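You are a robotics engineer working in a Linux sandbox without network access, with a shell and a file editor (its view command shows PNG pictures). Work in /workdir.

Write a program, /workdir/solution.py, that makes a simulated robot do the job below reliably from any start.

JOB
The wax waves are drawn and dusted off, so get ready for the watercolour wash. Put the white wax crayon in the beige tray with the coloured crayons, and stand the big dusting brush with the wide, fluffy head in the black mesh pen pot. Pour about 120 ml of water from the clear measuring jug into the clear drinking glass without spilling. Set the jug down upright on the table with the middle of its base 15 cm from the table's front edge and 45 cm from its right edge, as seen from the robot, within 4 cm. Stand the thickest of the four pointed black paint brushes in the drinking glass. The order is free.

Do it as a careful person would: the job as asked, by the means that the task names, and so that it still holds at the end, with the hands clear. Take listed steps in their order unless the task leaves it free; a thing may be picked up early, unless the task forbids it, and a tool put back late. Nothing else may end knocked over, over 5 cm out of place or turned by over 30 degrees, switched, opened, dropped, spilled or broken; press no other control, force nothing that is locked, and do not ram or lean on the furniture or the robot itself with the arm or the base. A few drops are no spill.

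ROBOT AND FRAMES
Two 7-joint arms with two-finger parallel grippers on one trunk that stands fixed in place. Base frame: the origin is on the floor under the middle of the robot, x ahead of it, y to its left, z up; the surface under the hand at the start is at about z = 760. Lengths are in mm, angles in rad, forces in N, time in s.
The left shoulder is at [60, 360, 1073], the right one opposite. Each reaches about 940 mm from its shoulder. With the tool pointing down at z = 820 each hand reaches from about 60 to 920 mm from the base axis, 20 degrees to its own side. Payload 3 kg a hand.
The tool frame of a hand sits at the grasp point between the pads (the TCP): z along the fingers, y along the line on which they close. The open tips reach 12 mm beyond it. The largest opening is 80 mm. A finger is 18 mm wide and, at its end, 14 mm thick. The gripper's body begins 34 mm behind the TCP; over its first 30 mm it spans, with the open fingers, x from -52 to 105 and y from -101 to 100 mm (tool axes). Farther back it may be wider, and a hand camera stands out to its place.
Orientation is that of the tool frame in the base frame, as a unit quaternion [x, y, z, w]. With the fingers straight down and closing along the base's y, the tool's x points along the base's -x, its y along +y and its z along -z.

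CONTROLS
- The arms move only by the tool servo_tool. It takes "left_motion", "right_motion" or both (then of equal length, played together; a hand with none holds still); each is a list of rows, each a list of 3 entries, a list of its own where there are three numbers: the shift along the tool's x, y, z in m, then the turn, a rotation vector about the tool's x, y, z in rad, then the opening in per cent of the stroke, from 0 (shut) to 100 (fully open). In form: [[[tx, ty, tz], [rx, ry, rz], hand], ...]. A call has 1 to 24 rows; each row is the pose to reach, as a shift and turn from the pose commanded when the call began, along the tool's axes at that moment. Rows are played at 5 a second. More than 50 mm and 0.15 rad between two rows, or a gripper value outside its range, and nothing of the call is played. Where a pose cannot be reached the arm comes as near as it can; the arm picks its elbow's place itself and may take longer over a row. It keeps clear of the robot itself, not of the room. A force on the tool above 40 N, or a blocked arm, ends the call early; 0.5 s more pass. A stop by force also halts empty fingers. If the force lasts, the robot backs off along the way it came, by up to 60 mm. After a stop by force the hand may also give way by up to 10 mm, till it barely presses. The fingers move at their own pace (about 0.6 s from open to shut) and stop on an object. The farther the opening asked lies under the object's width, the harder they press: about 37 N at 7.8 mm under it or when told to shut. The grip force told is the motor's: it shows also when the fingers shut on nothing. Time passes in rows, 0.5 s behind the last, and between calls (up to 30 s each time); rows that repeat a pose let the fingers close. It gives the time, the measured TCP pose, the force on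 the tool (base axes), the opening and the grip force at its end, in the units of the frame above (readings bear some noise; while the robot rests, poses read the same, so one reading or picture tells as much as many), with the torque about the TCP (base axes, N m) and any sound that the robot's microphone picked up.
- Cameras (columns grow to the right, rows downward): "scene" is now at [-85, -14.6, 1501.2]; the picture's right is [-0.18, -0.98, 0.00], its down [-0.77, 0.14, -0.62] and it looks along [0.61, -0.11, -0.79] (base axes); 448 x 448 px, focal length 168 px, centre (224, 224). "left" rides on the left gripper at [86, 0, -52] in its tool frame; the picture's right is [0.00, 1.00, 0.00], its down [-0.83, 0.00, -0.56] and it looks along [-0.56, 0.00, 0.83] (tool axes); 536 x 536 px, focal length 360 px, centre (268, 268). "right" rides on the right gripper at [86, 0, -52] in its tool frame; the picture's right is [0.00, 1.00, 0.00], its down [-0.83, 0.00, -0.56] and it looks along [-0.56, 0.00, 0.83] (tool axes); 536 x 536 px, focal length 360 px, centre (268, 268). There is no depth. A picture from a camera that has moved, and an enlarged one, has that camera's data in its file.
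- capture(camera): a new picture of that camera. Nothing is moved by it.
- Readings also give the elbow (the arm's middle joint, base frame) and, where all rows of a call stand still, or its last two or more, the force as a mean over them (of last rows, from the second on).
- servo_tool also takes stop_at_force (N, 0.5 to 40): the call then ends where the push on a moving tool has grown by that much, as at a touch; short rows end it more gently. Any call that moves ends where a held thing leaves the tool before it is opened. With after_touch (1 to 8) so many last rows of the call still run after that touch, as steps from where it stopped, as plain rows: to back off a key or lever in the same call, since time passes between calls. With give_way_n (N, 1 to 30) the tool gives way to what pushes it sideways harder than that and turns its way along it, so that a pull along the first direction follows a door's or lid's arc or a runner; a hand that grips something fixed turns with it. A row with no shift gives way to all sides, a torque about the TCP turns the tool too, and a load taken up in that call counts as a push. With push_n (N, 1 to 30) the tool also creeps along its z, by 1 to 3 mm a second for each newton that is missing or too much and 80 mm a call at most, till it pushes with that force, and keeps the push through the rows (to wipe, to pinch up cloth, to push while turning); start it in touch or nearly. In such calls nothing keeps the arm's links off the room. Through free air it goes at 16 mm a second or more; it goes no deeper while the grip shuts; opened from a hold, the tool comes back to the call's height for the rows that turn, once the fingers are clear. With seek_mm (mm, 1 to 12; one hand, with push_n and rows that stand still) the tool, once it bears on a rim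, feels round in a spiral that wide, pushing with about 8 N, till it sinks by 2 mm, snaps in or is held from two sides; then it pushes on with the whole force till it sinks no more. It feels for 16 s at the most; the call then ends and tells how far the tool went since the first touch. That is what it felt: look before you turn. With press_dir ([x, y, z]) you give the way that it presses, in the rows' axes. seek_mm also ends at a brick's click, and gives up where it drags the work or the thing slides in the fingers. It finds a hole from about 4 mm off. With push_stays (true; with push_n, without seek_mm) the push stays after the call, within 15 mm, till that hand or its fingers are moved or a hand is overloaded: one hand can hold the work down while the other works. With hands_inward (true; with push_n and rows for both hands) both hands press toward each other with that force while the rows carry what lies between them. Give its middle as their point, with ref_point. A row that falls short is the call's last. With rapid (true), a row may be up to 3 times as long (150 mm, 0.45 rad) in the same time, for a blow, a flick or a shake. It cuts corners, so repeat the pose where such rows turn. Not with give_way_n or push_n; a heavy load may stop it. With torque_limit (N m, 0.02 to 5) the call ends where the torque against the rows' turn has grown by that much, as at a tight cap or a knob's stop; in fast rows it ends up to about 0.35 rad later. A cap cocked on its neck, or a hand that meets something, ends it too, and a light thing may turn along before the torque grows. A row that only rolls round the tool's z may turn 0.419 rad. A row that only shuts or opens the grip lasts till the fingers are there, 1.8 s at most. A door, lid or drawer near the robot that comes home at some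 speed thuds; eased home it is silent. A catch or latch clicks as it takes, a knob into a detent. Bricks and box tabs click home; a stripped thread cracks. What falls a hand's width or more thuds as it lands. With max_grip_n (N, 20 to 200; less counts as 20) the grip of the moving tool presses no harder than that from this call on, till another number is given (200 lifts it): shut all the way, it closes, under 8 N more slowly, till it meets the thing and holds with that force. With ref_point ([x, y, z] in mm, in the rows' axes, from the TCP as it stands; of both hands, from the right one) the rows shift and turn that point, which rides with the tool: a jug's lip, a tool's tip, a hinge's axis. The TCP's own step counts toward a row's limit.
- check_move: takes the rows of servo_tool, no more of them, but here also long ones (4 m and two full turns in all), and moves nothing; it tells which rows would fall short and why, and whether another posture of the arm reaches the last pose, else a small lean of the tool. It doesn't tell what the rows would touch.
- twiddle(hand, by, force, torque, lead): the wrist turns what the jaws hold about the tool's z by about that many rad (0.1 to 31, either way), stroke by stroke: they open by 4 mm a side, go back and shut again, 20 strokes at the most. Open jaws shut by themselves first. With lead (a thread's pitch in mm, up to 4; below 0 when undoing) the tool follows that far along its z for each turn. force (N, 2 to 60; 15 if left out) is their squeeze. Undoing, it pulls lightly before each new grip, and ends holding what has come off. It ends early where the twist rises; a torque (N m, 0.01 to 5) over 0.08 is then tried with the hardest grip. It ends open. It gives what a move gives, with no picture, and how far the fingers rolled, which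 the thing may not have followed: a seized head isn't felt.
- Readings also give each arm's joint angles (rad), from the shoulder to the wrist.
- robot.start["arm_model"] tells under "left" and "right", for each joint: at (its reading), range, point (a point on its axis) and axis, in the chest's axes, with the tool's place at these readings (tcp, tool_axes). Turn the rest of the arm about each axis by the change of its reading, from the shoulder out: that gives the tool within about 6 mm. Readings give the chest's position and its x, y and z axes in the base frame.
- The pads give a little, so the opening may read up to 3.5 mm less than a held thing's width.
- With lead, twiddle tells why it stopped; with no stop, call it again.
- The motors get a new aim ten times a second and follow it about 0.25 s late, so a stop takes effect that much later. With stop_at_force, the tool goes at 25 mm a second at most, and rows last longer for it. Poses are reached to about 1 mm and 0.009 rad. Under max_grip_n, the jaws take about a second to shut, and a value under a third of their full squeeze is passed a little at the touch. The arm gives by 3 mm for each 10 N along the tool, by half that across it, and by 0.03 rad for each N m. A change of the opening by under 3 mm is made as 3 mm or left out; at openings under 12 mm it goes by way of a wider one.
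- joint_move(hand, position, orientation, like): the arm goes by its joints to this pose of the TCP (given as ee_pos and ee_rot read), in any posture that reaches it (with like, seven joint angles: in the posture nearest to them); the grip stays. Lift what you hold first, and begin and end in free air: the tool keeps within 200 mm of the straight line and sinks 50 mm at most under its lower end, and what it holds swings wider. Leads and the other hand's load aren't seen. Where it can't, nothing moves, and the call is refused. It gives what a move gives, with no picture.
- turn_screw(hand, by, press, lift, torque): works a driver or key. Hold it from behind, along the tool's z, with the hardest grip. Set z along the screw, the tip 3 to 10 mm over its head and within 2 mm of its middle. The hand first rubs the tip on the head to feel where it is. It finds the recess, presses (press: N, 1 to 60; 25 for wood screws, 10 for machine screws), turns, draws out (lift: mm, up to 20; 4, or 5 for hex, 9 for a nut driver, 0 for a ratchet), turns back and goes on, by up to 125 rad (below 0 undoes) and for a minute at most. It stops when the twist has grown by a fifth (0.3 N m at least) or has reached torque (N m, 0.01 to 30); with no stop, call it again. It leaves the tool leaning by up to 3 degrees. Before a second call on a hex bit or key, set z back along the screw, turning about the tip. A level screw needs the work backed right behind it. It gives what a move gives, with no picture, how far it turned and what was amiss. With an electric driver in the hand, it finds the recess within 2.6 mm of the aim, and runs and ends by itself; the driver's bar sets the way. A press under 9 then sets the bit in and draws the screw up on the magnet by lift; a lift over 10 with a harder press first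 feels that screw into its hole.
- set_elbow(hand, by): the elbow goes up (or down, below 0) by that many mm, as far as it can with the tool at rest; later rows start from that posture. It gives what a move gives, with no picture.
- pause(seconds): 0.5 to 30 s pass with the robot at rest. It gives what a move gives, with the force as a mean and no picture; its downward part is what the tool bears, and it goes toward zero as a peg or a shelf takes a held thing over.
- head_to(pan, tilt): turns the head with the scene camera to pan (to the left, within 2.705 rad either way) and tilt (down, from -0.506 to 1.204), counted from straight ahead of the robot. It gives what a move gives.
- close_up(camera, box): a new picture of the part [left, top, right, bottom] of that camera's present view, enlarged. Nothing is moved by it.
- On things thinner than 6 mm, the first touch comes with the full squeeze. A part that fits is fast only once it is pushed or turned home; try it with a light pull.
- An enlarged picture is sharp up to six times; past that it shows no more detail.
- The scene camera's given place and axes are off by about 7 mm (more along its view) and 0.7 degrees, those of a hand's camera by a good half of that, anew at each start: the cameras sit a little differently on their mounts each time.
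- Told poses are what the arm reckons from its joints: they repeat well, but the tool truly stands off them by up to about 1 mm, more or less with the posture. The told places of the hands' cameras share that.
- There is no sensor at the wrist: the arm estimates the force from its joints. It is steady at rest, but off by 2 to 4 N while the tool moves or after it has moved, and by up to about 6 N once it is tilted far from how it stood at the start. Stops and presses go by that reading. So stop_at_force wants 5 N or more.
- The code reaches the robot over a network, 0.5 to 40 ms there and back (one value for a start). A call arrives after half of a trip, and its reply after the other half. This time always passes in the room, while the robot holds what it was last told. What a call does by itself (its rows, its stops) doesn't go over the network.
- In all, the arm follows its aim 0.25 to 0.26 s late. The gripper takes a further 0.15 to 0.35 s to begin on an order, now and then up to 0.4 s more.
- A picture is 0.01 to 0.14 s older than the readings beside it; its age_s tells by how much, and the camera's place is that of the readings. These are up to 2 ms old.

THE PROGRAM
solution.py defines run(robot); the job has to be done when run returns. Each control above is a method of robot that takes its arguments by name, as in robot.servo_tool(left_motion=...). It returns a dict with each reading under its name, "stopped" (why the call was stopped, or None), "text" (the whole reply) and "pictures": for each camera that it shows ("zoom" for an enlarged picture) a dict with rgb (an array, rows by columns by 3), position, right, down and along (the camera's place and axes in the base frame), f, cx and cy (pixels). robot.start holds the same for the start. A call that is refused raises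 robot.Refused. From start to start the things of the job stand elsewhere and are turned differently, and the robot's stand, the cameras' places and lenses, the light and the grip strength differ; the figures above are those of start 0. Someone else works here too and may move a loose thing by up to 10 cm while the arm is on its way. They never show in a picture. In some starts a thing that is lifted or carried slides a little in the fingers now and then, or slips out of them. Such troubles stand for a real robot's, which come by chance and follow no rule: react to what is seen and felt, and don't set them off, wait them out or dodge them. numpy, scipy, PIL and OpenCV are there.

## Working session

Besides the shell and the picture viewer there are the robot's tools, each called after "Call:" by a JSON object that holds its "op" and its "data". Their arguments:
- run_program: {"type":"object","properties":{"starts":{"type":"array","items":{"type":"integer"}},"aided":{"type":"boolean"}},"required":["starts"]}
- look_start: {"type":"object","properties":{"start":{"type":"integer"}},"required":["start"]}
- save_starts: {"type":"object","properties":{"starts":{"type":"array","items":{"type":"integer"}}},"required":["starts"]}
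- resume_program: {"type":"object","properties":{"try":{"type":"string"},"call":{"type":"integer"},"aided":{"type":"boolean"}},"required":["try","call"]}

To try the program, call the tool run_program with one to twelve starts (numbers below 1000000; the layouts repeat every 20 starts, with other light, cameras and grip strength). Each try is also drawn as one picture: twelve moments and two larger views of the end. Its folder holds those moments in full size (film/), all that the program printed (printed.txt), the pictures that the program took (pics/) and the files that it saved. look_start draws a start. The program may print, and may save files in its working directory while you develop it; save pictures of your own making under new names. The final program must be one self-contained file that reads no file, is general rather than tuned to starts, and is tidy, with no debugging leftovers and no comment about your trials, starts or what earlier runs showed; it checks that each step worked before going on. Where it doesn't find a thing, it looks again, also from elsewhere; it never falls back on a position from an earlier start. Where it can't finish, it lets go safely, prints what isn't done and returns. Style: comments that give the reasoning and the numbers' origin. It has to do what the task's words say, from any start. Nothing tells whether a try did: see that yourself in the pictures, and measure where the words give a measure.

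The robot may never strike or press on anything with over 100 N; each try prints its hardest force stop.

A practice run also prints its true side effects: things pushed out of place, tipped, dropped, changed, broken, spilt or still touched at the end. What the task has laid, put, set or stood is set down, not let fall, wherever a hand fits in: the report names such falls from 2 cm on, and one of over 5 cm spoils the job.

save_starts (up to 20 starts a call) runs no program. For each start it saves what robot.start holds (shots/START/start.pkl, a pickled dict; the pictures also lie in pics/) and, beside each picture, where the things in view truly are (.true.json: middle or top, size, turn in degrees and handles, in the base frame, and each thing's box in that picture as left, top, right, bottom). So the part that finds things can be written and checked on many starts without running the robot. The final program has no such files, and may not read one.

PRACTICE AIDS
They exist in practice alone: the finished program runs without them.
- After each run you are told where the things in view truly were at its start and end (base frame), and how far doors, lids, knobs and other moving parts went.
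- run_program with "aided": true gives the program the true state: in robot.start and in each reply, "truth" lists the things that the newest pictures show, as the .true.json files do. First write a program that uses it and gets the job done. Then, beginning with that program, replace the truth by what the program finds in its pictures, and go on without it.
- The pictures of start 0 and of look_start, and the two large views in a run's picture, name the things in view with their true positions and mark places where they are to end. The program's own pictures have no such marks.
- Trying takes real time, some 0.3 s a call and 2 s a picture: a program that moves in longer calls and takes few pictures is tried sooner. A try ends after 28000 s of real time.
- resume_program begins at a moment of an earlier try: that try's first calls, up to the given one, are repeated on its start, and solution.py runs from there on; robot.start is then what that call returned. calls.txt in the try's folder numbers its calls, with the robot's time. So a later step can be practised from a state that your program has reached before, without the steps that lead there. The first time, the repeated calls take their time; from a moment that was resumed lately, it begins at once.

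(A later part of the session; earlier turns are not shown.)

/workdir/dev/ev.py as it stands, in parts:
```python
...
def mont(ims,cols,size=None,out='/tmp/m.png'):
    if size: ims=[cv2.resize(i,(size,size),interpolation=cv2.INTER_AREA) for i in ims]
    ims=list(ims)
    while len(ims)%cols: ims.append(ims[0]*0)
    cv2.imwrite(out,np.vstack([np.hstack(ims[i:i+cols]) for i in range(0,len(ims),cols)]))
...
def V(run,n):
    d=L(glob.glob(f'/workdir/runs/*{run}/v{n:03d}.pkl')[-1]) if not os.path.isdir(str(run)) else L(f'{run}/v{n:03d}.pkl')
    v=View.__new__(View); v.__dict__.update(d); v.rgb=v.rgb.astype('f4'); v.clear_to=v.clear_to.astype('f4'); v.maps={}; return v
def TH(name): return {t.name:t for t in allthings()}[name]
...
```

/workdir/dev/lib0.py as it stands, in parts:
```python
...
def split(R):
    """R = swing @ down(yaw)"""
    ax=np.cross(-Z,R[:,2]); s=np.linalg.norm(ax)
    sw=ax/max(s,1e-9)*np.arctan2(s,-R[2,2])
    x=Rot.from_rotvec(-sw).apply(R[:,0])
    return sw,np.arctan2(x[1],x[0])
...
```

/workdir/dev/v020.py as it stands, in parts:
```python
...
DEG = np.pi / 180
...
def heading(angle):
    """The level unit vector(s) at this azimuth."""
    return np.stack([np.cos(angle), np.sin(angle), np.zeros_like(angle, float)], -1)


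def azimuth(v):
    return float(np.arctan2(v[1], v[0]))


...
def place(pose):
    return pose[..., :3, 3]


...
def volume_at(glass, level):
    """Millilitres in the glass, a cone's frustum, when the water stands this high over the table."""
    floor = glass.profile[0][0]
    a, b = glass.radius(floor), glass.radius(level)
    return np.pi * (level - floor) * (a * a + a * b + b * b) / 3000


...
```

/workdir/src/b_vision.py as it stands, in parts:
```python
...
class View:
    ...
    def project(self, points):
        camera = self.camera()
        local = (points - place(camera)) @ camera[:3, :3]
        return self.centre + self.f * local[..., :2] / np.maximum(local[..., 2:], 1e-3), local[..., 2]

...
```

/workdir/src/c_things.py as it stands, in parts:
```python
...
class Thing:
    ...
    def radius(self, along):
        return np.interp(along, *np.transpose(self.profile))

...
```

Call:
{"op": "run_program", "data": {"starts": [110,112,113,117,118,119,135,136]}}

```text
start 110: the program ran to its end; ended at 402 s after 200 calls; force stops 0; side effects: none; picture: runs/020_start110/film.png
truly, at the start (base frame, mm): white wax crayon middle [786.0, 155.0, 768.0], turned 93.0 degrees; crayon tray top [460.0, 413.0, 762.0], turned 109.0 degrees; soft dusting brush middle [386.0, 35.0, 770.0], turned -94.0 degrees; pen pot top [590.0, 390.0, 764.0], turned -90.0 degrees; measuring jug middle [527.0, -133.0, 832.0], turned 87.0 degrees; brush glass middle [543.0, 170.0, 806.0], turned 17.0 degrees; front of the craft table top [455.0, 100.0, 760.0], turned -90.0 degrees; thick paint brush middle [620.0, 199.0, 766.0], turned -90.0 degrees; pen pot middle [590.0, 390.0, 809.0], turned -90.0 degrees; yellow wax crayon middle [481.0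, 352.0, 766.0], turned -161.0 degrees; orange wax crayon middle [477.0, 363.0, 766.0], turned -160.0 degrees; red wax crayon middle [474.0, 374.0, 766.0], turned -161.0 degrees; blue wax crayon middle [470.0, 385.0, 766.0], turned -160.0 degrees; green wax crayon middle [466.0, 396.0, 766.0], turned -161.0 degrees; crayon tray middle [460.0, 413.0, 769.0], turned 109.0 degrees; fine paint brush middle [722.0, 323.0, 763.0], turned 4.0 degrees
truly, at the end (base frame, mm): white wax crayon middle [449.0, 439.0, 766.0], turned 161.0 degrees; crayon tray top [460.0, 413.0, 762.0], turned 109.0 degrees; soft dusting brush middle [571.0, 396.0, 849.0], turned 165.0 degrees; pen pot top [590.0, 390.0, 764.0], turned -90.0 degrees; measuring jug middle [485.0, -201.0, 832.0], turned -3.0 degrees; brush glass middle [543.0, 170.0, 806.0], turned 17.0 degrees; front of the craft table top [455.0, 100.0, 760.0], turned -90.0 degrees; thick paint brush middle [508.0, 160.0, 861.0], turned 16.0 degrees; brush glass top [543.0, 170.0, 772.0], turned 17.0 degrees; crayon tray middle [460.0, 413.0, 769.0], turned 109.0 degrees; pen pot middle [590.0, 390.0, 809.0], turned -90.0 degrees; roll of paper tape middle [645.0, -410.0, 766.0], turned -90.0 degrees
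truly, parts that move: mixing flap turns from 0 (shut) to 180 (open) degrees: 180 at the start, 180 to 180 on the way, 180 at the end; heat tool switch slides from 0 (shut) to 12 (open) mm: 0 at the start, 0 to 0 on the way, 0 at the end
The glass holds about 113 ml.
The jug stands 151 mm from the front edge and 451 mm from the right one.
The jug stands 151 mm from the front edge and 449 mm from the right one.
All done.

start 112: the program ran to its end; ended at 478 s after 235 calls; force stops 0; side effects: none; picture: runs/020_start112/film.png
truly, at the start (base frame, mm): white wax crayon middle [786.0, 205.0, 768.0], turned 93.0 degrees; crayon tray top [471.0, 340.0, 762.0], turned 99.0 degrees; soft dusting brush middle [349.0, 228.0, 770.0], turned 82.0 degrees; pen pot top [590.0, 440.0, 764.0], turned -90.0 degrees; measuring jug middle [478.0, -57.0, 832.0], turned 64.0 degrees; brush glass middle [449.0, 116.0, 806.0], turned -101.0 degrees; front of the craft table top [455.0, 150.0, 760.0], turned -90.0 degrees; thick paint brush middle [628.0, 209.0, 766.0], turned -85.0 degrees; green wax crayon middle [474.0, 322.0, 766.0], turned -171.0 degrees; blue wax crayon middle [476.0, 311.0, 766.0], turned -170.0 degrees; crayon tray middle [471.0, 340.0, 769.0], turned 99.0 degrees; red wax crayon middle [477.0, 299.0, 766.0], turned -171.0 degrees; orange wax crayon middle [479.0, 288.0, 766.0], turned -170.0 degrees; pen pot middle [590.0, 440.0, 809.0], turned -90.0 degrees; yellow wax crayon middle [481.0, 277.0, 766.0], turned -171.0 degrees; mixing flap middle [668.0, -21.0, 771.0], turned to 180.0 degrees (shut 0.0, open 180.0)
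truly, at the end (base frame, mm): white wax crayon middle [468.0, 369.0, 766.0], turned -134.0 degrees; crayon tray top [471.0, 340.0, 762.0], turned 99.0 degrees; soft dusting brush middle [570.0, 439.0, 849.0], turned -180.0 degrees; pen pot top [590.0, 440.0, 764.0], turned -90.0 degrees; measuring jug middle [479.0, -141.0, 832.0], turned 26.0 degrees; brush glass middle [449.0, 116.0, 806.0], turned -101.0 degrees; thick paint brush middle [415.0, 130.0, 862.0], turned -18.0 degrees; pen pot middle [590.0, 440.0, 809.0], turned -90.0 degrees; crayon tray middle [471.0, 340.0, 769.0], turned 99.0 degrees; green wax crayon middle [474.0, 322.0, 766.0], turned -171.0 degrees; blue wax crayon middle [476.0, 311.0, 766.0], turned -170.0 degrees; red wax crayon middle [477.0, 300.0, 766.0], turned -171.0 degrees; orange wax crayon middle [479.0, 288.0, 766.0], turned -170.0 degrees; yellow wax crayon middle [481.0, 277.0, 766.0], turned -171.0 degrees; roll of paper tape middle [645.0, -360.0, 766.0], turned -90.0 degrees
truly, parts that move: mixing flap turns from 0 (shut) to 180 (open) degrees: 180 at the start, 180 to 180 on the way, 180 at the end
The glass holds about 121 ml.
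The jug stands 148 mm from the front edge and 449 mm from the right one.
Trouble: the thick paint brush slipped out of the fingers.
The jug stands 147 mm from the front edge and 451 mm from the right one.
All done.

start 113: the program ran to its end; ended at 449 s after 223 calls; force stops 0; side effects: none; picture: runs/020_start113/film.png
truly, at the start (base frame, mm): white wax crayon middle [736.0, 105.0, 768.0], turned 93.0 degrees; crayon tray top [466.0, 173.0, 762.0], turned -73.0 degrees; soft dusting brush middle [301.0, 0.0, 770.0], turned -92.0 degrees; pen pot top [529.0, 367.0, 764.0], turned -15.0 degrees; measuring jug middle [368.0, -256.0, 832.0], turned 30.0 degrees; brush glass middle [445.0, -42.0, 806.0], turned -22.0 degrees; front of the craft table top [405.0, 50.0, 760.0], turned -90.0 degrees; thick paint brush middle [581.0, 114.0, 766.0], turned -89.0 degrees; red wax crayon middle [454.0, 212.0, 766.0], turned 17.0 degrees; orange wax crayon middle [451.0, 223.0, 766.0], turned 18.0 degrees; blue wax crayon middle [458.0, 201.0, 766.0], turned 18.0 degrees; yellow wax crayon middle [448.0, 234.0, 766.0], turned 17.0 degrees; green wax crayon middle [461.0, 190.0, 766.0], turned 17.0 degrees; pen pot middle [529.0, 367.0, 809.0], turned -15.0 degrees; crayon tray middle [466.0, 173.0, 769.0], turned -73.0 degrees; brown paint pan middle [655.0, -177.0, 766.0], turned -101.0 degrees
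truly, at the end (base frame, mm): white wax crayon middle [475.0, 144.0, 766.0], turned 158.0 degrees; crayon tray top [466.0, 173.0, 762.0], turned -73.0 degrees; soft dusting brush middle [509.0, 370.0, 850.0], turned 176.0 degrees; pen pot top [529.0, 367.0, 764.0], turned -15.0 degrees; measuring jug middle [431.0, -248.0, 832.0], turned 23.0 degrees; brush glass middle [445.0, -42.0, 806.0], turned -22.0 degrees; front of the craft table top [405.0, 50.0, 760.0], turned -90.0 degrees; thick paint brush middle [411.0, -28.0, 862.0], turned -18.0 degrees; pen pot middle [529.0, 367.0, 809.0], turned -15.0 degrees; roll of paper tape middle [595.0, -460.0, 766.0], turned -90.0 degrees; yellow wax crayon middle [448.0, 234.0, 766.0], turned 17.0 degrees; orange wax crayon middle [451.0, 223.0, 766.0], turned 18.0 degrees; red wax crayon middle [454.0, 212.0, 766.0], turned 17.0 degrees; practice card middle [660.0, 440.0, 760.0], turned -86.0 degrees; blue wax crayon middle [458.0, 201.0, 766.0], turned 18.0 degrees; heat tool switch middle [719.0, -553.0, 815.0], slid to 0.0 (shut 0.0, open 12.0)
truly, parts that move: mixing flap turns from 0 (shut) to 180 (open) degrees: 180 at the start, 180 to 180 on the way, 180 at the end; heat tool switch slides from 0 (shut) to 12 (open) mm: 0 at the start, 0 to 0 on the way, 0 at the end
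The glass holds about 117 ml.
The jug stands 149 mm from the front edge and 447 mm from the right one.
The jug stands 148 mm from the front edge and 445 mm from the right one.
All done.

start 117: the program ran to its end; ended at 438 s after 217 calls; force stops 0; side effects: none; picture: runs/020_start117/film.png
truly, at the start (base frame, mm): white wax crayon middle [786.0, 5.0, 768.0], turned 93.0 degrees; crayon tray top [452.0, 254.0, 762.0], turned 2.0 degrees; soft dusting brush middle [380.0, 30.0, 770.0], turned -90.0 degrees; pen pot top [589.0, 326.0, 764.0], turned 83.0 degrees; measuring jug middle [429.0, -416.0, 832.0], turned 177.0 degrees; brush glass middle [525.0, -96.0, 806.0], turned 101.0 degrees; front of the craft table top [455.0, -50.0, 760.0], turned -90.0 degrees; thick paint brush middle [588.0, 108.0, 766.0], turned -88.0 degrees; mixing flap middle [668.0, -221.0, 771.0], turned to 180.0 degrees (shut 0.0, open 180.0); brown paint pan middle [705.0, -277.0, 766.0], turned -101.0 degrees; dark indigo paint pan middle [708.0, -261.0, 766.0], turned -101.0 degrees; pen pot middle [589.0, 326.0, 809.0], turned 83.0 degrees; pink paint pan middle [711.0, -245.0, 766.0], turned -101.0 degrees; dark green paint pan middle [740.0, -282.0, 766.0], turned -101.0 degrees; orange pan of yellow paint middle [715.0, -223.0, 766.0], turned -101.0 degrees; red paint pan middle [743.0, -262.0, 766.0], turned -101.0 degrees
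truly, at the end (base frame, mm): white wax crayon middle [484.0, 255.0, 766.0], turned -126.0 degrees; crayon tray top [452.0, 254.0, 762.0], turned 2.0 degrees; soft dusting brush middle [569.0, 330.0, 849.0], turned 170.0 degrees; measuring jug middle [485.0, -360.0, 832.0], turned -27.0 degrees; brush glass middle [525.0, -96.0, 806.0], turned 101.0 degrees; front of the craft table top [455.0, -50.0, 760.0], turned -90.0 degrees; thick paint brush middle [489.0, -92.0, 862.0], turned -3.0 degrees; pen pot middle [589.0, 326.0, 809.0], turned 83.0 degrees; green wax crayon middle [434.0, 253.0, 766.0], turned 92.0 degrees; crayon tray middle [452.0, 254.0, 769.0], turned 2.0 degrees; blue wax crayon middle [423.0, 253.0, 766.0], turned 94.0 degrees; red wax crayon middle [411.0, 252.0, 766.0], turned 92.0 degrees; orange wax crayon middle [400.0, 252.0, 766.0], turned 94.0 degrees; roll of paper tape middle [645.0, -560.0, 766.0], turned -90.0 degrees
truly, parts that move: mixing flap turns from 0 (shut) to 180 (open) degrees: 180 at the start, 180 to 180 on the way, 180 at the end
The glass holds about 119 ml.
The jug stands 154 mm from the front edge and 449 mm from the right one.
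The jug stands 152 mm from the front edge and 449 mm from the right one.
All done.

start 118: the program ran to its end; ended at 411 s after 203 calls; force stops 0; side effects: none; picture: runs/020_start118/film.png
truly, at the start (base frame, mm): white wax crayon middle [786.0, 105.0, 768.0], turned 93.0 degrees; crayon tray top [446.0, 393.0, 762.0], turned 75.0 degrees; soft dusting brush middle [388.0, 110.0, 770.0], turned 94.0 degrees; pen pot top [582.0, 323.0, 764.0], turned -76.0 degrees; measuring jug middle [400.0, -311.0, 832.0], turned 15.0 degrees; brush glass middle [475.0, 12.0, 806.0], turned 113.0 degrees; front of the craft table top [455.0, 50.0, 760.0], turned -90.0 degrees; thick paint brush middle [611.0, 117.0, 766.0], turned 121.0 degrees; mixing flap middle [668.0, -121.0, 771.0], turned to 180.0 degrees (shut 0.0, open 180.0); pen pot middle [582.0, 323.0, 809.0], turned -76.0 degrees; brown paint pan middle [705.0, -177.0, 766.0], turned -101.0 degrees; dark indigo paint pan middle [708.0, -161.0, 766.0], turned -101.0 degrees; pink paint pan middle [711.0, -145.0, 766.0], turned -101.0 degrees; orange pan of yellow paint middle [715.0, -122.0, 766.0], turned -101.0 degrees; yellow wax crayon middle [430.0, 331.0, 766.0], turned 165.0 degrees; orange wax crayon middle [433.0, 342.0, 766.0], turned 166.0 degrees
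truly, at the end (base frame, mm): white wax crayon middle [453.0, 423.0, 766.0], turned -53.0 degrees; crayon tray top [446.0, 393.0, 762.0], turned 75.0 degrees; soft dusting brush middle [562.0, 329.0, 849.0], turned 164.0 degrees; pen pot top [582.0, 323.0, 764.0], turned -76.0 degrees; measuring jug middle [488.0, -249.0, 832.0], turned 1.0 degrees; brush glass middle [475.0, 12.0, 806.0], turned 113.0 degrees; front of the craft table top [455.0, 50.0, 760.0], turned -90.0 degrees; thick paint brush middle [458.0, -20.0, 861.0], turned 62.0 degrees; crayon tray middle [446.0, 393.0, 769.0], turned 75.0 degrees; green wax crayon middle [441.0, 376.0, 766.0], turned 165.0 degrees; blue wax crayon middle [439.0, 364.0, 766.0], turned 166.0 degrees; red wax crayon middle [436.0, 353.0, 766.0], turned 165.0 degrees; orange wax crayon middle [433.0, 342.0, 766.0], turned 166.0 degrees; pen pot middle [582.0, 323.0, 809.0], turned -76.0 degrees; roll of paper tape middle [645.0, -460.0, 766.0], turned -90.0 degrees
truly, parts that move: mixing flap turns from 0 (shut) to 180 (open) degrees: 180 at the start, 180 to 180 on the way, 180 at the end; heat tool switch slides from 0 (shut) to 12 (open) mm: 0 at the start, 0 to 0 on the way, 0 at the end; watercolour tin lid turns from 0 (shut) to 180 (open) degrees: 180 at the start, 180 to 180 on the way, 180 at the end
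The glass holds about 123 ml.
The jug stands 153 mm from the front edge and 450 mm from the right one.
The jug stands 152 mm from the front edge and 449 mm from the right one.
All done.

start 119: the program ran to its end; ended at 387 s after 196 calls; force stops 0; side effects: none; picture: runs/020_start119/film.png
truly, at the start (base frame, mm): white wax crayon middle [786.0, 105.0, 768.0], turned 93.0 degrees; crayon tray top [496.0, 224.0, 762.0], turned -65.0 degrees; soft dusting brush middle [356.0, 186.0, 770.0], turned -84.0 degrees; pen pot top [578.0, 380.0, 764.0], turned 104.0 degrees; measuring jug middle [410.0, -315.0, 832.0], turned -61.0 degrees; brush glass middle [472.0, 51.0, 806.0], turned -135.0 degrees; front of the craft table top [455.0, 50.0, 760.0], turned -90.0 degrees; thick paint brush middle [641.0, 19.0, 766.0], turned 91.0 degrees; mixing flap middle [668.0, -121.0, 771.0], turned to 180.0 degrees (shut 0.0, open 180.0); dark indigo paint pan middle [708.0, -161.0, 766.0], turned -101.0 degrees; pink paint pan middle [711.0, -145.0, 766.0], turned -101.0 degrees; brown paint pan middle [705.0, -177.0, 766.0], turned -101.0 degrees; orange pan of yellow paint middle [715.0, -122.0, 766.0], turned -101.0 degrees; pen pot middle [578.0, 380.0, 809.0], turned 104.0 degrees; dark violet paint pan middle [719.0, -104.0, 766.0], turned -101.0 degrees; crimson paint pan middle [723.0, -83.0, 766.0], turned -101.0 degrees
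truly, at the end (base frame, mm): white wax crayon middle [511.0, 198.0, 766.0], turned 63.0 degrees; crayon tray top [496.0, 224.0, 762.0], turned -65.0 degrees; soft dusting brush middle [558.0, 382.0, 849.0], turned -180.0 degrees; pen pot top [579.0, 380.0, 764.0], turned 104.0 degrees; measuring jug middle [479.0, -260.0, 832.0], turned -59.0 degrees; brush glass middle [472.0, 51.0, 806.0], turned -135.0 degrees; front of the craft table top [455.0, 50.0, 760.0], turned -90.0 degrees; thick paint brush middle [435.0, 56.0, 862.0], turned -5.0 degrees; pen pot middle [579.0, 380.0, 809.0], turned 104.0 degrees; roll of paper tape middle [645.0, -460.0, 766.0], turned -90.0 degrees; crayon tray middle [496.0, 224.0, 769.0], turned -65.0 degrees
truly, parts that move: mixing flap turns from 0 (shut) to 180 (open) degrees: 180 at the start, 169 to 180 on the way, 180 at the end; heat tool switch slides from 0 (shut) to 12 (open) mm: 0 at the start, 0 to 0 on the way, 0 at the end; pan clip slides from 0 (shut) to 1 (open) mm: -0.1 at the start, -0.1 to -0.1 on the way, -0.1 at the end
The glass holds about 117 ml.
The jug stands 152 mm from the front edge and 448 mm from the right one.
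The jug stands 153 mm from the front edge and 451 mm from the right one.
All done.

start 135: the program ran to its end; ended at 469 s after 239 calls; force stops 0; side effects: none; picture: runs/020_start135/film.png
truly, at the start (base frame, mm): white wax crayon middle [686.0, 55.0, 768.0], turned 93.0 degrees; crayon tray top [439.0, 107.0, 762.0], turned -87.0 degrees; soft dusting brush middle [265.0, 192.0, 770.0], turned 69.0 degrees; pen pot top [490.0, 290.0, 764.0], turned -90.0 degrees; measuring jug middle [388.0, -319.0, 832.0], turned -46.0 degrees; brush glass middle [319.0, -43.0, 806.0], turned 1.0 degrees; front of the craft table top [355.0, 0.0, 760.0], turned -90.0 degrees; thick paint brush middle [520.0, 99.0, 766.0], turned -90.0 degrees; pen pot middle [490.0, 290.0, 809.0], turned -90.0 degrees; mixing flap middle [568.0, -171.0, 771.0], turned to 180.0 degrees (shut 0.0, open 180.0); yellow wax crayon middle [436.0, 171.0, 766.0], turned 3.0 degrees; orange pan of yellow paint middle [615.0, -173.0, 766.0], turned -101.0 degrees; pink paint pan middle [611.0, -195.0, 766.0], turned -101.0 degrees; orange wax crayon middle [437.0, 159.0, 766.0], turned 4.0 degrees; dark indigo paint pan middle [608.0, -211.0, 766.0], turned -101.0 degrees; dark violet paint pan middle [619.0, -154.0, 766.0], turned -101.0 degrees
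truly, at the end (base frame, mm): white wax crayon middle [440.0, 78.0, 766.0], turned 144.0 degrees; crayon tray top [439.0, 107.0, 762.0], turned -87.0 degrees; soft dusting brush middle [484.0, 309.0, 849.0], turned 105.0 degrees; measuring jug middle [386.0, -303.0, 832.0], turned -31.0 degrees; brush glass middle [319.0, -43.0, 806.0], turned 1.0 degrees; front of the craft table top [355.0, 0.0, 760.0], turned -90.0 degrees; thick paint brush middle [285.0, -57.0, 862.0], turned 25.0 degrees; pen pot middle [490.0, 290.0, 809.0], turned -90.0 degrees; roll of paper tape middle [545.0, -510.0, 766.0], turned -90.0 degrees; flat greeting card middle [590.0, 530.0, 760.0], turned -93.0 degrees; practice card middle [610.0, 390.0, 760.0], turned -86.0 degrees; heat tool switch middle [669.0, -603.0, 815.0], slid to 0.0 (shut 0.0, open 12.0); craft heat tool middle [650.0, -600.0, 786.0], turned 170.0 degrees
truly, parts that move: mixing flap turns from 0 (shut) to 180 (open) degrees: 180 at the start, 180 to 180 on the way, 180 at the end; heat tool switch slides from 0 (shut) to 12 (open) mm: 0 at the start, 0 to 0 on the way, 0 at the end; watercolour tin lid turns from 0 (shut) to 180 (open) degrees: 180 at the start, 180 to 180 on the way, 180 at the end
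The glass holds about 121 ml.
The jug stands 150 mm from the front edge and 450 mm from the right one.
Trouble: the fingers did not get the thick paint brush.
The jug stands 153 mm from the front edge and 451 mm from the right one.
All done.

start 136: the program ran to its end; ended at 405 s after 212 calls; force stops 0; side effects: none; picture: runs/020_start136/film.png
truly, at the start (base frame, mm): white wax crayon middle [786.0, 5.0, 768.0], turned 93.0 degrees; crayon tray top [381.0, 258.0, 762.0], turned -1.0 degrees; soft dusting brush middle [380.0, 30.0, 770.0], turned -90.0 degrees; pen pot top [586.0, 251.0, 764.0], turned -172.0 degrees; measuring jug middle [534.0, -350.0, 832.0], turned 167.0 degrees; brush glass middle [456.0, -73.0, 806.0], turned -170.0 degrees; front of the craft table top [455.0, -50.0, 760.0], turned -90.0 degrees; thick paint brush middle [592.0, -91.0, 766.0], turned 115.0 degrees; brush glass top [456.0, -73.0, 772.0], turned -170.0 degrees; pen pot middle [586.0, 251.0, 809.0], turned -172.0 degrees; mixing flap middle [668.0, -221.0, 771.0], turned to 180.0 degrees (shut 0.0, open 180.0); brown paint pan middle [705.0, -277.0, 766.0], turned -101.0 degrees; dark indigo paint pan middle [708.0, -261.0, 766.0], turned -101.0 degrees; pink paint pan middle [711.0, -245.0, 766.0], turned -101.0 degrees; dark green paint pan middle [740.0, -282.0, 766.0], turned -101.0 degrees; orange pan of yellow paint middle [715.0, -223.0, 766.0], turned -101.0 degrees
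truly, at the end (base frame, mm): white wax crayon middle [413.0, 257.0, 766.0], turned 51.0 degrees; crayon tray top [381.0, 258.0, 762.0], turned -1.0 degrees; soft dusting brush middle [567.0, 259.0, 849.0], turned 158.0 degrees; measuring jug middle [472.0, -335.0, 832.0], turned 94.0 degrees; brush glass middle [456.0, -73.0, 806.0], turned -170.0 degrees; front of the craft table top [455.0, -50.0, 760.0], turned -90.0 degrees; thick paint brush middle [419.0, -78.0, 862.0], turned 1.0 degrees; pen pot middle [586.0, 251.0, 809.0], turned -172.0 degrees; crayon tray middle [381.0, 258.0, 769.0], turned -1.0 degrees; green wax crayon middle [363.0, 258.0, 766.0], turned 89.0 degrees; blue wax crayon middle [352.0, 258.0, 766.0], turned 91.0 degrees; red wax crayon middle [340.0, 258.0, 766.0], turned 89.0 degrees; orange wax crayon middle [329.0, 258.0, 766.0], turned 91.0 degrees; yellow wax crayon middle [317.0, 258.0, 766.0], turned 89.0 degrees; roll of paper tape middle [645.0, -560.0, 766.0], turned -90.0 degrees
truly, parts that move: mixing flap turns from 0 (shut) to 180 (open) degrees: 180 at the start, 180 to 180 on the way, 180 at the end; pan clip slides from 0 (shut) to 1 (open) mm: -0.1 at the start, -0.1 to -0.1 on the way, -0.1 at the end
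The glass holds about 119 ml.
The jug stands 153 mm from the front edge and 444 mm from the right one.
The jug stands 155 mm from the front edge and 444 mm from the right one.
All done.
```

```bash
cd /workdir/runs; for s in 112 119 135; do echo == $s; sed -n '/felt right/,$p' 020_start$s/log.txt | grep -v "^.*best" | cut -c1-150 | head -30; done
```

```text
== 112
[1174|330] felt right 8.5 (536.9,-110.7,878.0 y118 t6) [-0.6, -0.5, -3.1]
[1184|336] spot jug [39] True (468.8,-148.5,760.0 y27 t0) same 0.58 other 0.31
[1214|352] spot glass [40] True (449.7,114.4,760.0 y0 t0) same 0.55 other 0.26
[1214|352] spot pen pot [40] True (590.8,438.8,760.0 y0 t0) same 0.65 other 0.39
[1216|352] spot thick paint brush [41] True (628.6,208.3,766.0 y-84 t0) same 0.82 other 0.55
[1240|366] took thick paint brush left (626.2,232.8,775.9 y-84 t25) at [-25.  -0.  10.] width 9.6 27.0
[1257|373] TROUBLE the thick paint brush slipped out of the fingers
[1275|382] spot glass [42] True (450.4,114.1,760.0 y0 t0) same 0.59 other 0.28
[1275|382] spot pen pot [42] True (590.0,435.7,760.0 y0 t0) same 0.59 other 0.38
[1292|382] spot thick paint brush [43] True (602.9,202.3,766.0 y-85 t0) same 0.77 other 0.67
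[1315|395] spot glass [44] True (448.2,115.9,760.0 y0 t0) same 0.58 other 0.33
[1315|395] spot pen pot [44] True (591.6,440.1,760.0 y0 t0) same 0.85 other 0
[1317|395] spot thick paint brush [45] True (602.9,202.2,766.0 y-86 t0) same 0.89 other 0.49
[1339|408] took thick paint brush left (601.1,226.7,775.9 y-86 t25) at [-25.   0.  10.] width 9.6 26.8
[1407|438] spot glass [46] True (449.0,116.0,760.0 y0 t0) same 0.61 other 0.26
[1407|438] hold thick paint brush 46 True 0.88 [ 0.   0.3 -0.1] [ 0.5 -0.  -0.4] (408.6,127.0,990.9 y-15 t68)
[1437|450] felt left 1.6 (423.1,122.8,902.9 y-15 t43) [2.1, 1.1, 2.4]
[1439|450] spot glass [47] True (449.0,115.7,760.0 y0 t0) same 0.51 other 0.36
[1453|456] spot glass [48] True (448.9,115.6,760.0 y0 t0) same 0.51 other 0.28
[1453|456] standing 48 True 1.05 (416.9,131.9,861.2 y-27 t52)
[1486|473] spot jug [49] True (467.6,-147.3,760.0 y27 t0) same 0.50 other 0.3
[1493|478] end 373 MB 58
== 119
[1076|300] felt right 6.8 (508.9,-313.3,877.9 y-150 t1) [-1.1, 0.7, -2.4]
[1089|305] spot jug [38] True (472.4,-249.0,760.0 y-61 t0) same 0.53 other 0.35
[1115|318] spot glass [39] True (471.2,48.4,760.0 y0 t0) same 0.67 other 0.33
[1118|318] spot thick paint brush [40] True (641.0,17.7,766.0 y91 t0) same 0.90 other 0.59
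[1142|333] took thick paint brush left (641.3,-6.9,775.9 y91 t25) at [-25.   0.  10.] width 9.7 40.5
[1177|347] spot glass [41] True (472.3,49.9,760.0 y0 t0) same 0.58 other 0.3
[1177|347] hold thick paint brush 41 True 0.94 [ 0.1 -0.  -0.1] [ 3.2 -0.2  0.7] (431.2,49.4,988.5 y-1 t68)
[1205|357] spot glass [42] True (471.9,49.6,760.0 y0 t0) same 0.50 other 0.42
[1218|363] spot glass [43] True (472.0,49.3,760.0 y0 t0) same 0.53 other 0.4
[1218|363] standing 43 True 1.03 (436.5,42.1,867.5 y14 t54)
[1252|382] spot jug [44] True (473.4,-245.6,760.0 y-61 t0) same 0.49 other 0.27
[1258|387] end 370 MB 55
== 135
[1131|304] felt right 5.0 (437.6,-336.5,878.0 y-123 t0) [0.3, 0.1, 6.4]
[1141|309] spot jug [39] True (371.5,-295.9,760.0 y-29 t0) same 0.61 other 0.3
[1174|327] spot pen pot [40] True (488.6,289.1,760.0 y0 t0) same 0.90 other 0.34
[1176|327] spot thick paint brush [41] True (519.4,97.7,766.0 y-90 t0) same 0.84 other 0.59
[1195|339] felt left 3.8 (524.8,122.1,779.6 y-90 t25) [0.9, 1.0, 0.8]
[1208|346] TROUBLE the fingers did not get the thick paint brush
[1248|360] spot pen pot [42] True (488.6,288.9,760.0 y0 t0) same 0.91 other 0.33
[1250|360] spot thick paint brush [43] False (519.4,97.7,766.0 y-90 t0) same 0.23 other 0.58
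[1250|360] confirm thick paint brush 43 False 9 0.18 (519.4,97.7,766.0 y-90 t0)
[1265|368] spot thick paint brush [44] True (510.9,25.2,766.0 y-91 t0) same 0.33 other 0.95
[1291|382] spot glass [45] True (317.3,-45.0,760.0 y0 t0) same 0.67 other 0.34
[1293|382] spot thick paint brush [46] True (508.4,18.6,766.0 y-90 t0) same 0.75 other 0.48
[1326|402] spot glass [47] True (318.2,-46.0,760.0 y0 t0) same 0.70 other 0.34
[1328|402] spot thick paint brush [48] True (508.5,21.1,766.0 y-90 t0) same 0.89 other 0.5
[1352|415] took thick paint brush left (508.5,15.7,775.9 y-90 t25) at [ 5. -0. 10.] width 10.3 41.4
[1400|436] spot glass [49] True (319.9,-46.6,760.0 y0 t0) same 0.62 other 0.28
[1400|436] hold thick paint brush 49 True 0.91 [-0.  -0.3 -0. ] [1.  0.3 0.9] (281.9,-67.4,990.5 y30 t68)
[1428|446] spot glass [50] True (320.1,-47.1,760.0 y0 t0) same 0.57 other 0.35
[1441|452] spot glass [51] True (319.8,-47.0,760.0 y0 t0) same 0.52 other 0.31
[1442|452] standing 51 True 1.03 (288.2,-54.7,854.9 y11 t49)
[1462|463] spot jug [52] True (374.7,-295.5,760.0 y-31 t0) same 0.53 other 0.26
[1472|469] end 376 MB 69
```

View /workdir/runs/020_start119/film.png

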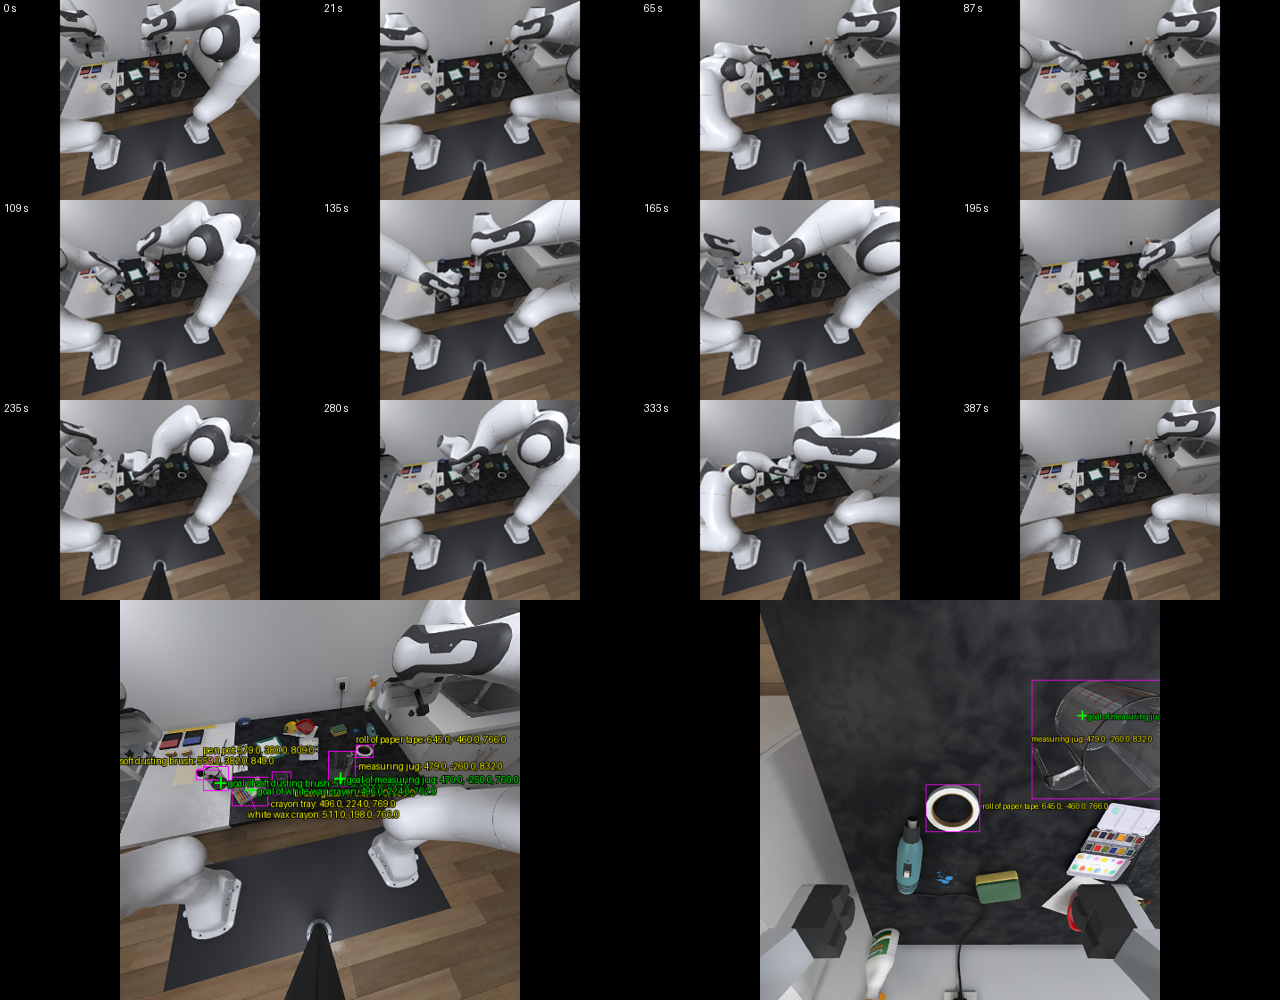

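```bash
cd /workdir/dev; cat > water.py <<'E'
"""python water.py 020: the last calm close-up of each try, with ticks for 100/120/140 ml; and the last standing views"""
from ev import *
import re
ims=[]
for d in sorted(glob.glob(f'/workdir/runs/{sys.argv[1]}_*')):
    log=open(d+'/log.txt').read(); m=re.findall(r'level (\d+) .*\n.*calm (\S+) (\S+)',log)
    if not m: print(d,'no calm'); continue
    v=V(d,int(m[-1][0])+1); g=TH('glass'); g.pose=v.poses['glass']
    im=np.ascontiguousarray((255*(v.rgb/255)**.7).astype('u1')[:,:,::-1]); a0=azimuth(place(v.told)-place(g.pose))
    ls=np.arange(12,80,.1)
    for ml,c in ((100,(255,128,0)),(120,(0,255,0)),(140,(0,0,255))):
        l=np.interp(ml,volume_at(g,ls),ls)
        for a in (-100,-90,-80,-30,0,30,80,90,100,180):
            p=v.project((place(g.pose)+heading(a0+a*DEG)*g.radius(l)+Z*l)[None])[0][0]; cv2.circle(im,tuple(int(round(x)) for x in p),2,c,-1)
    im=cv2.resize(im[::-1,::-1],(400,400),interpolation=cv2.INTER_AREA); cv2.putText(im,d.split('start')[-1]+f' {volume_at(g,float(m[-1][2])):.0f}',(5,20),0,.7,(0,255,255),2); ims.append(im)
mont(ims,4)
E
python water.py 020
```

```text
/workdir/runs/020_start110 no calm
```

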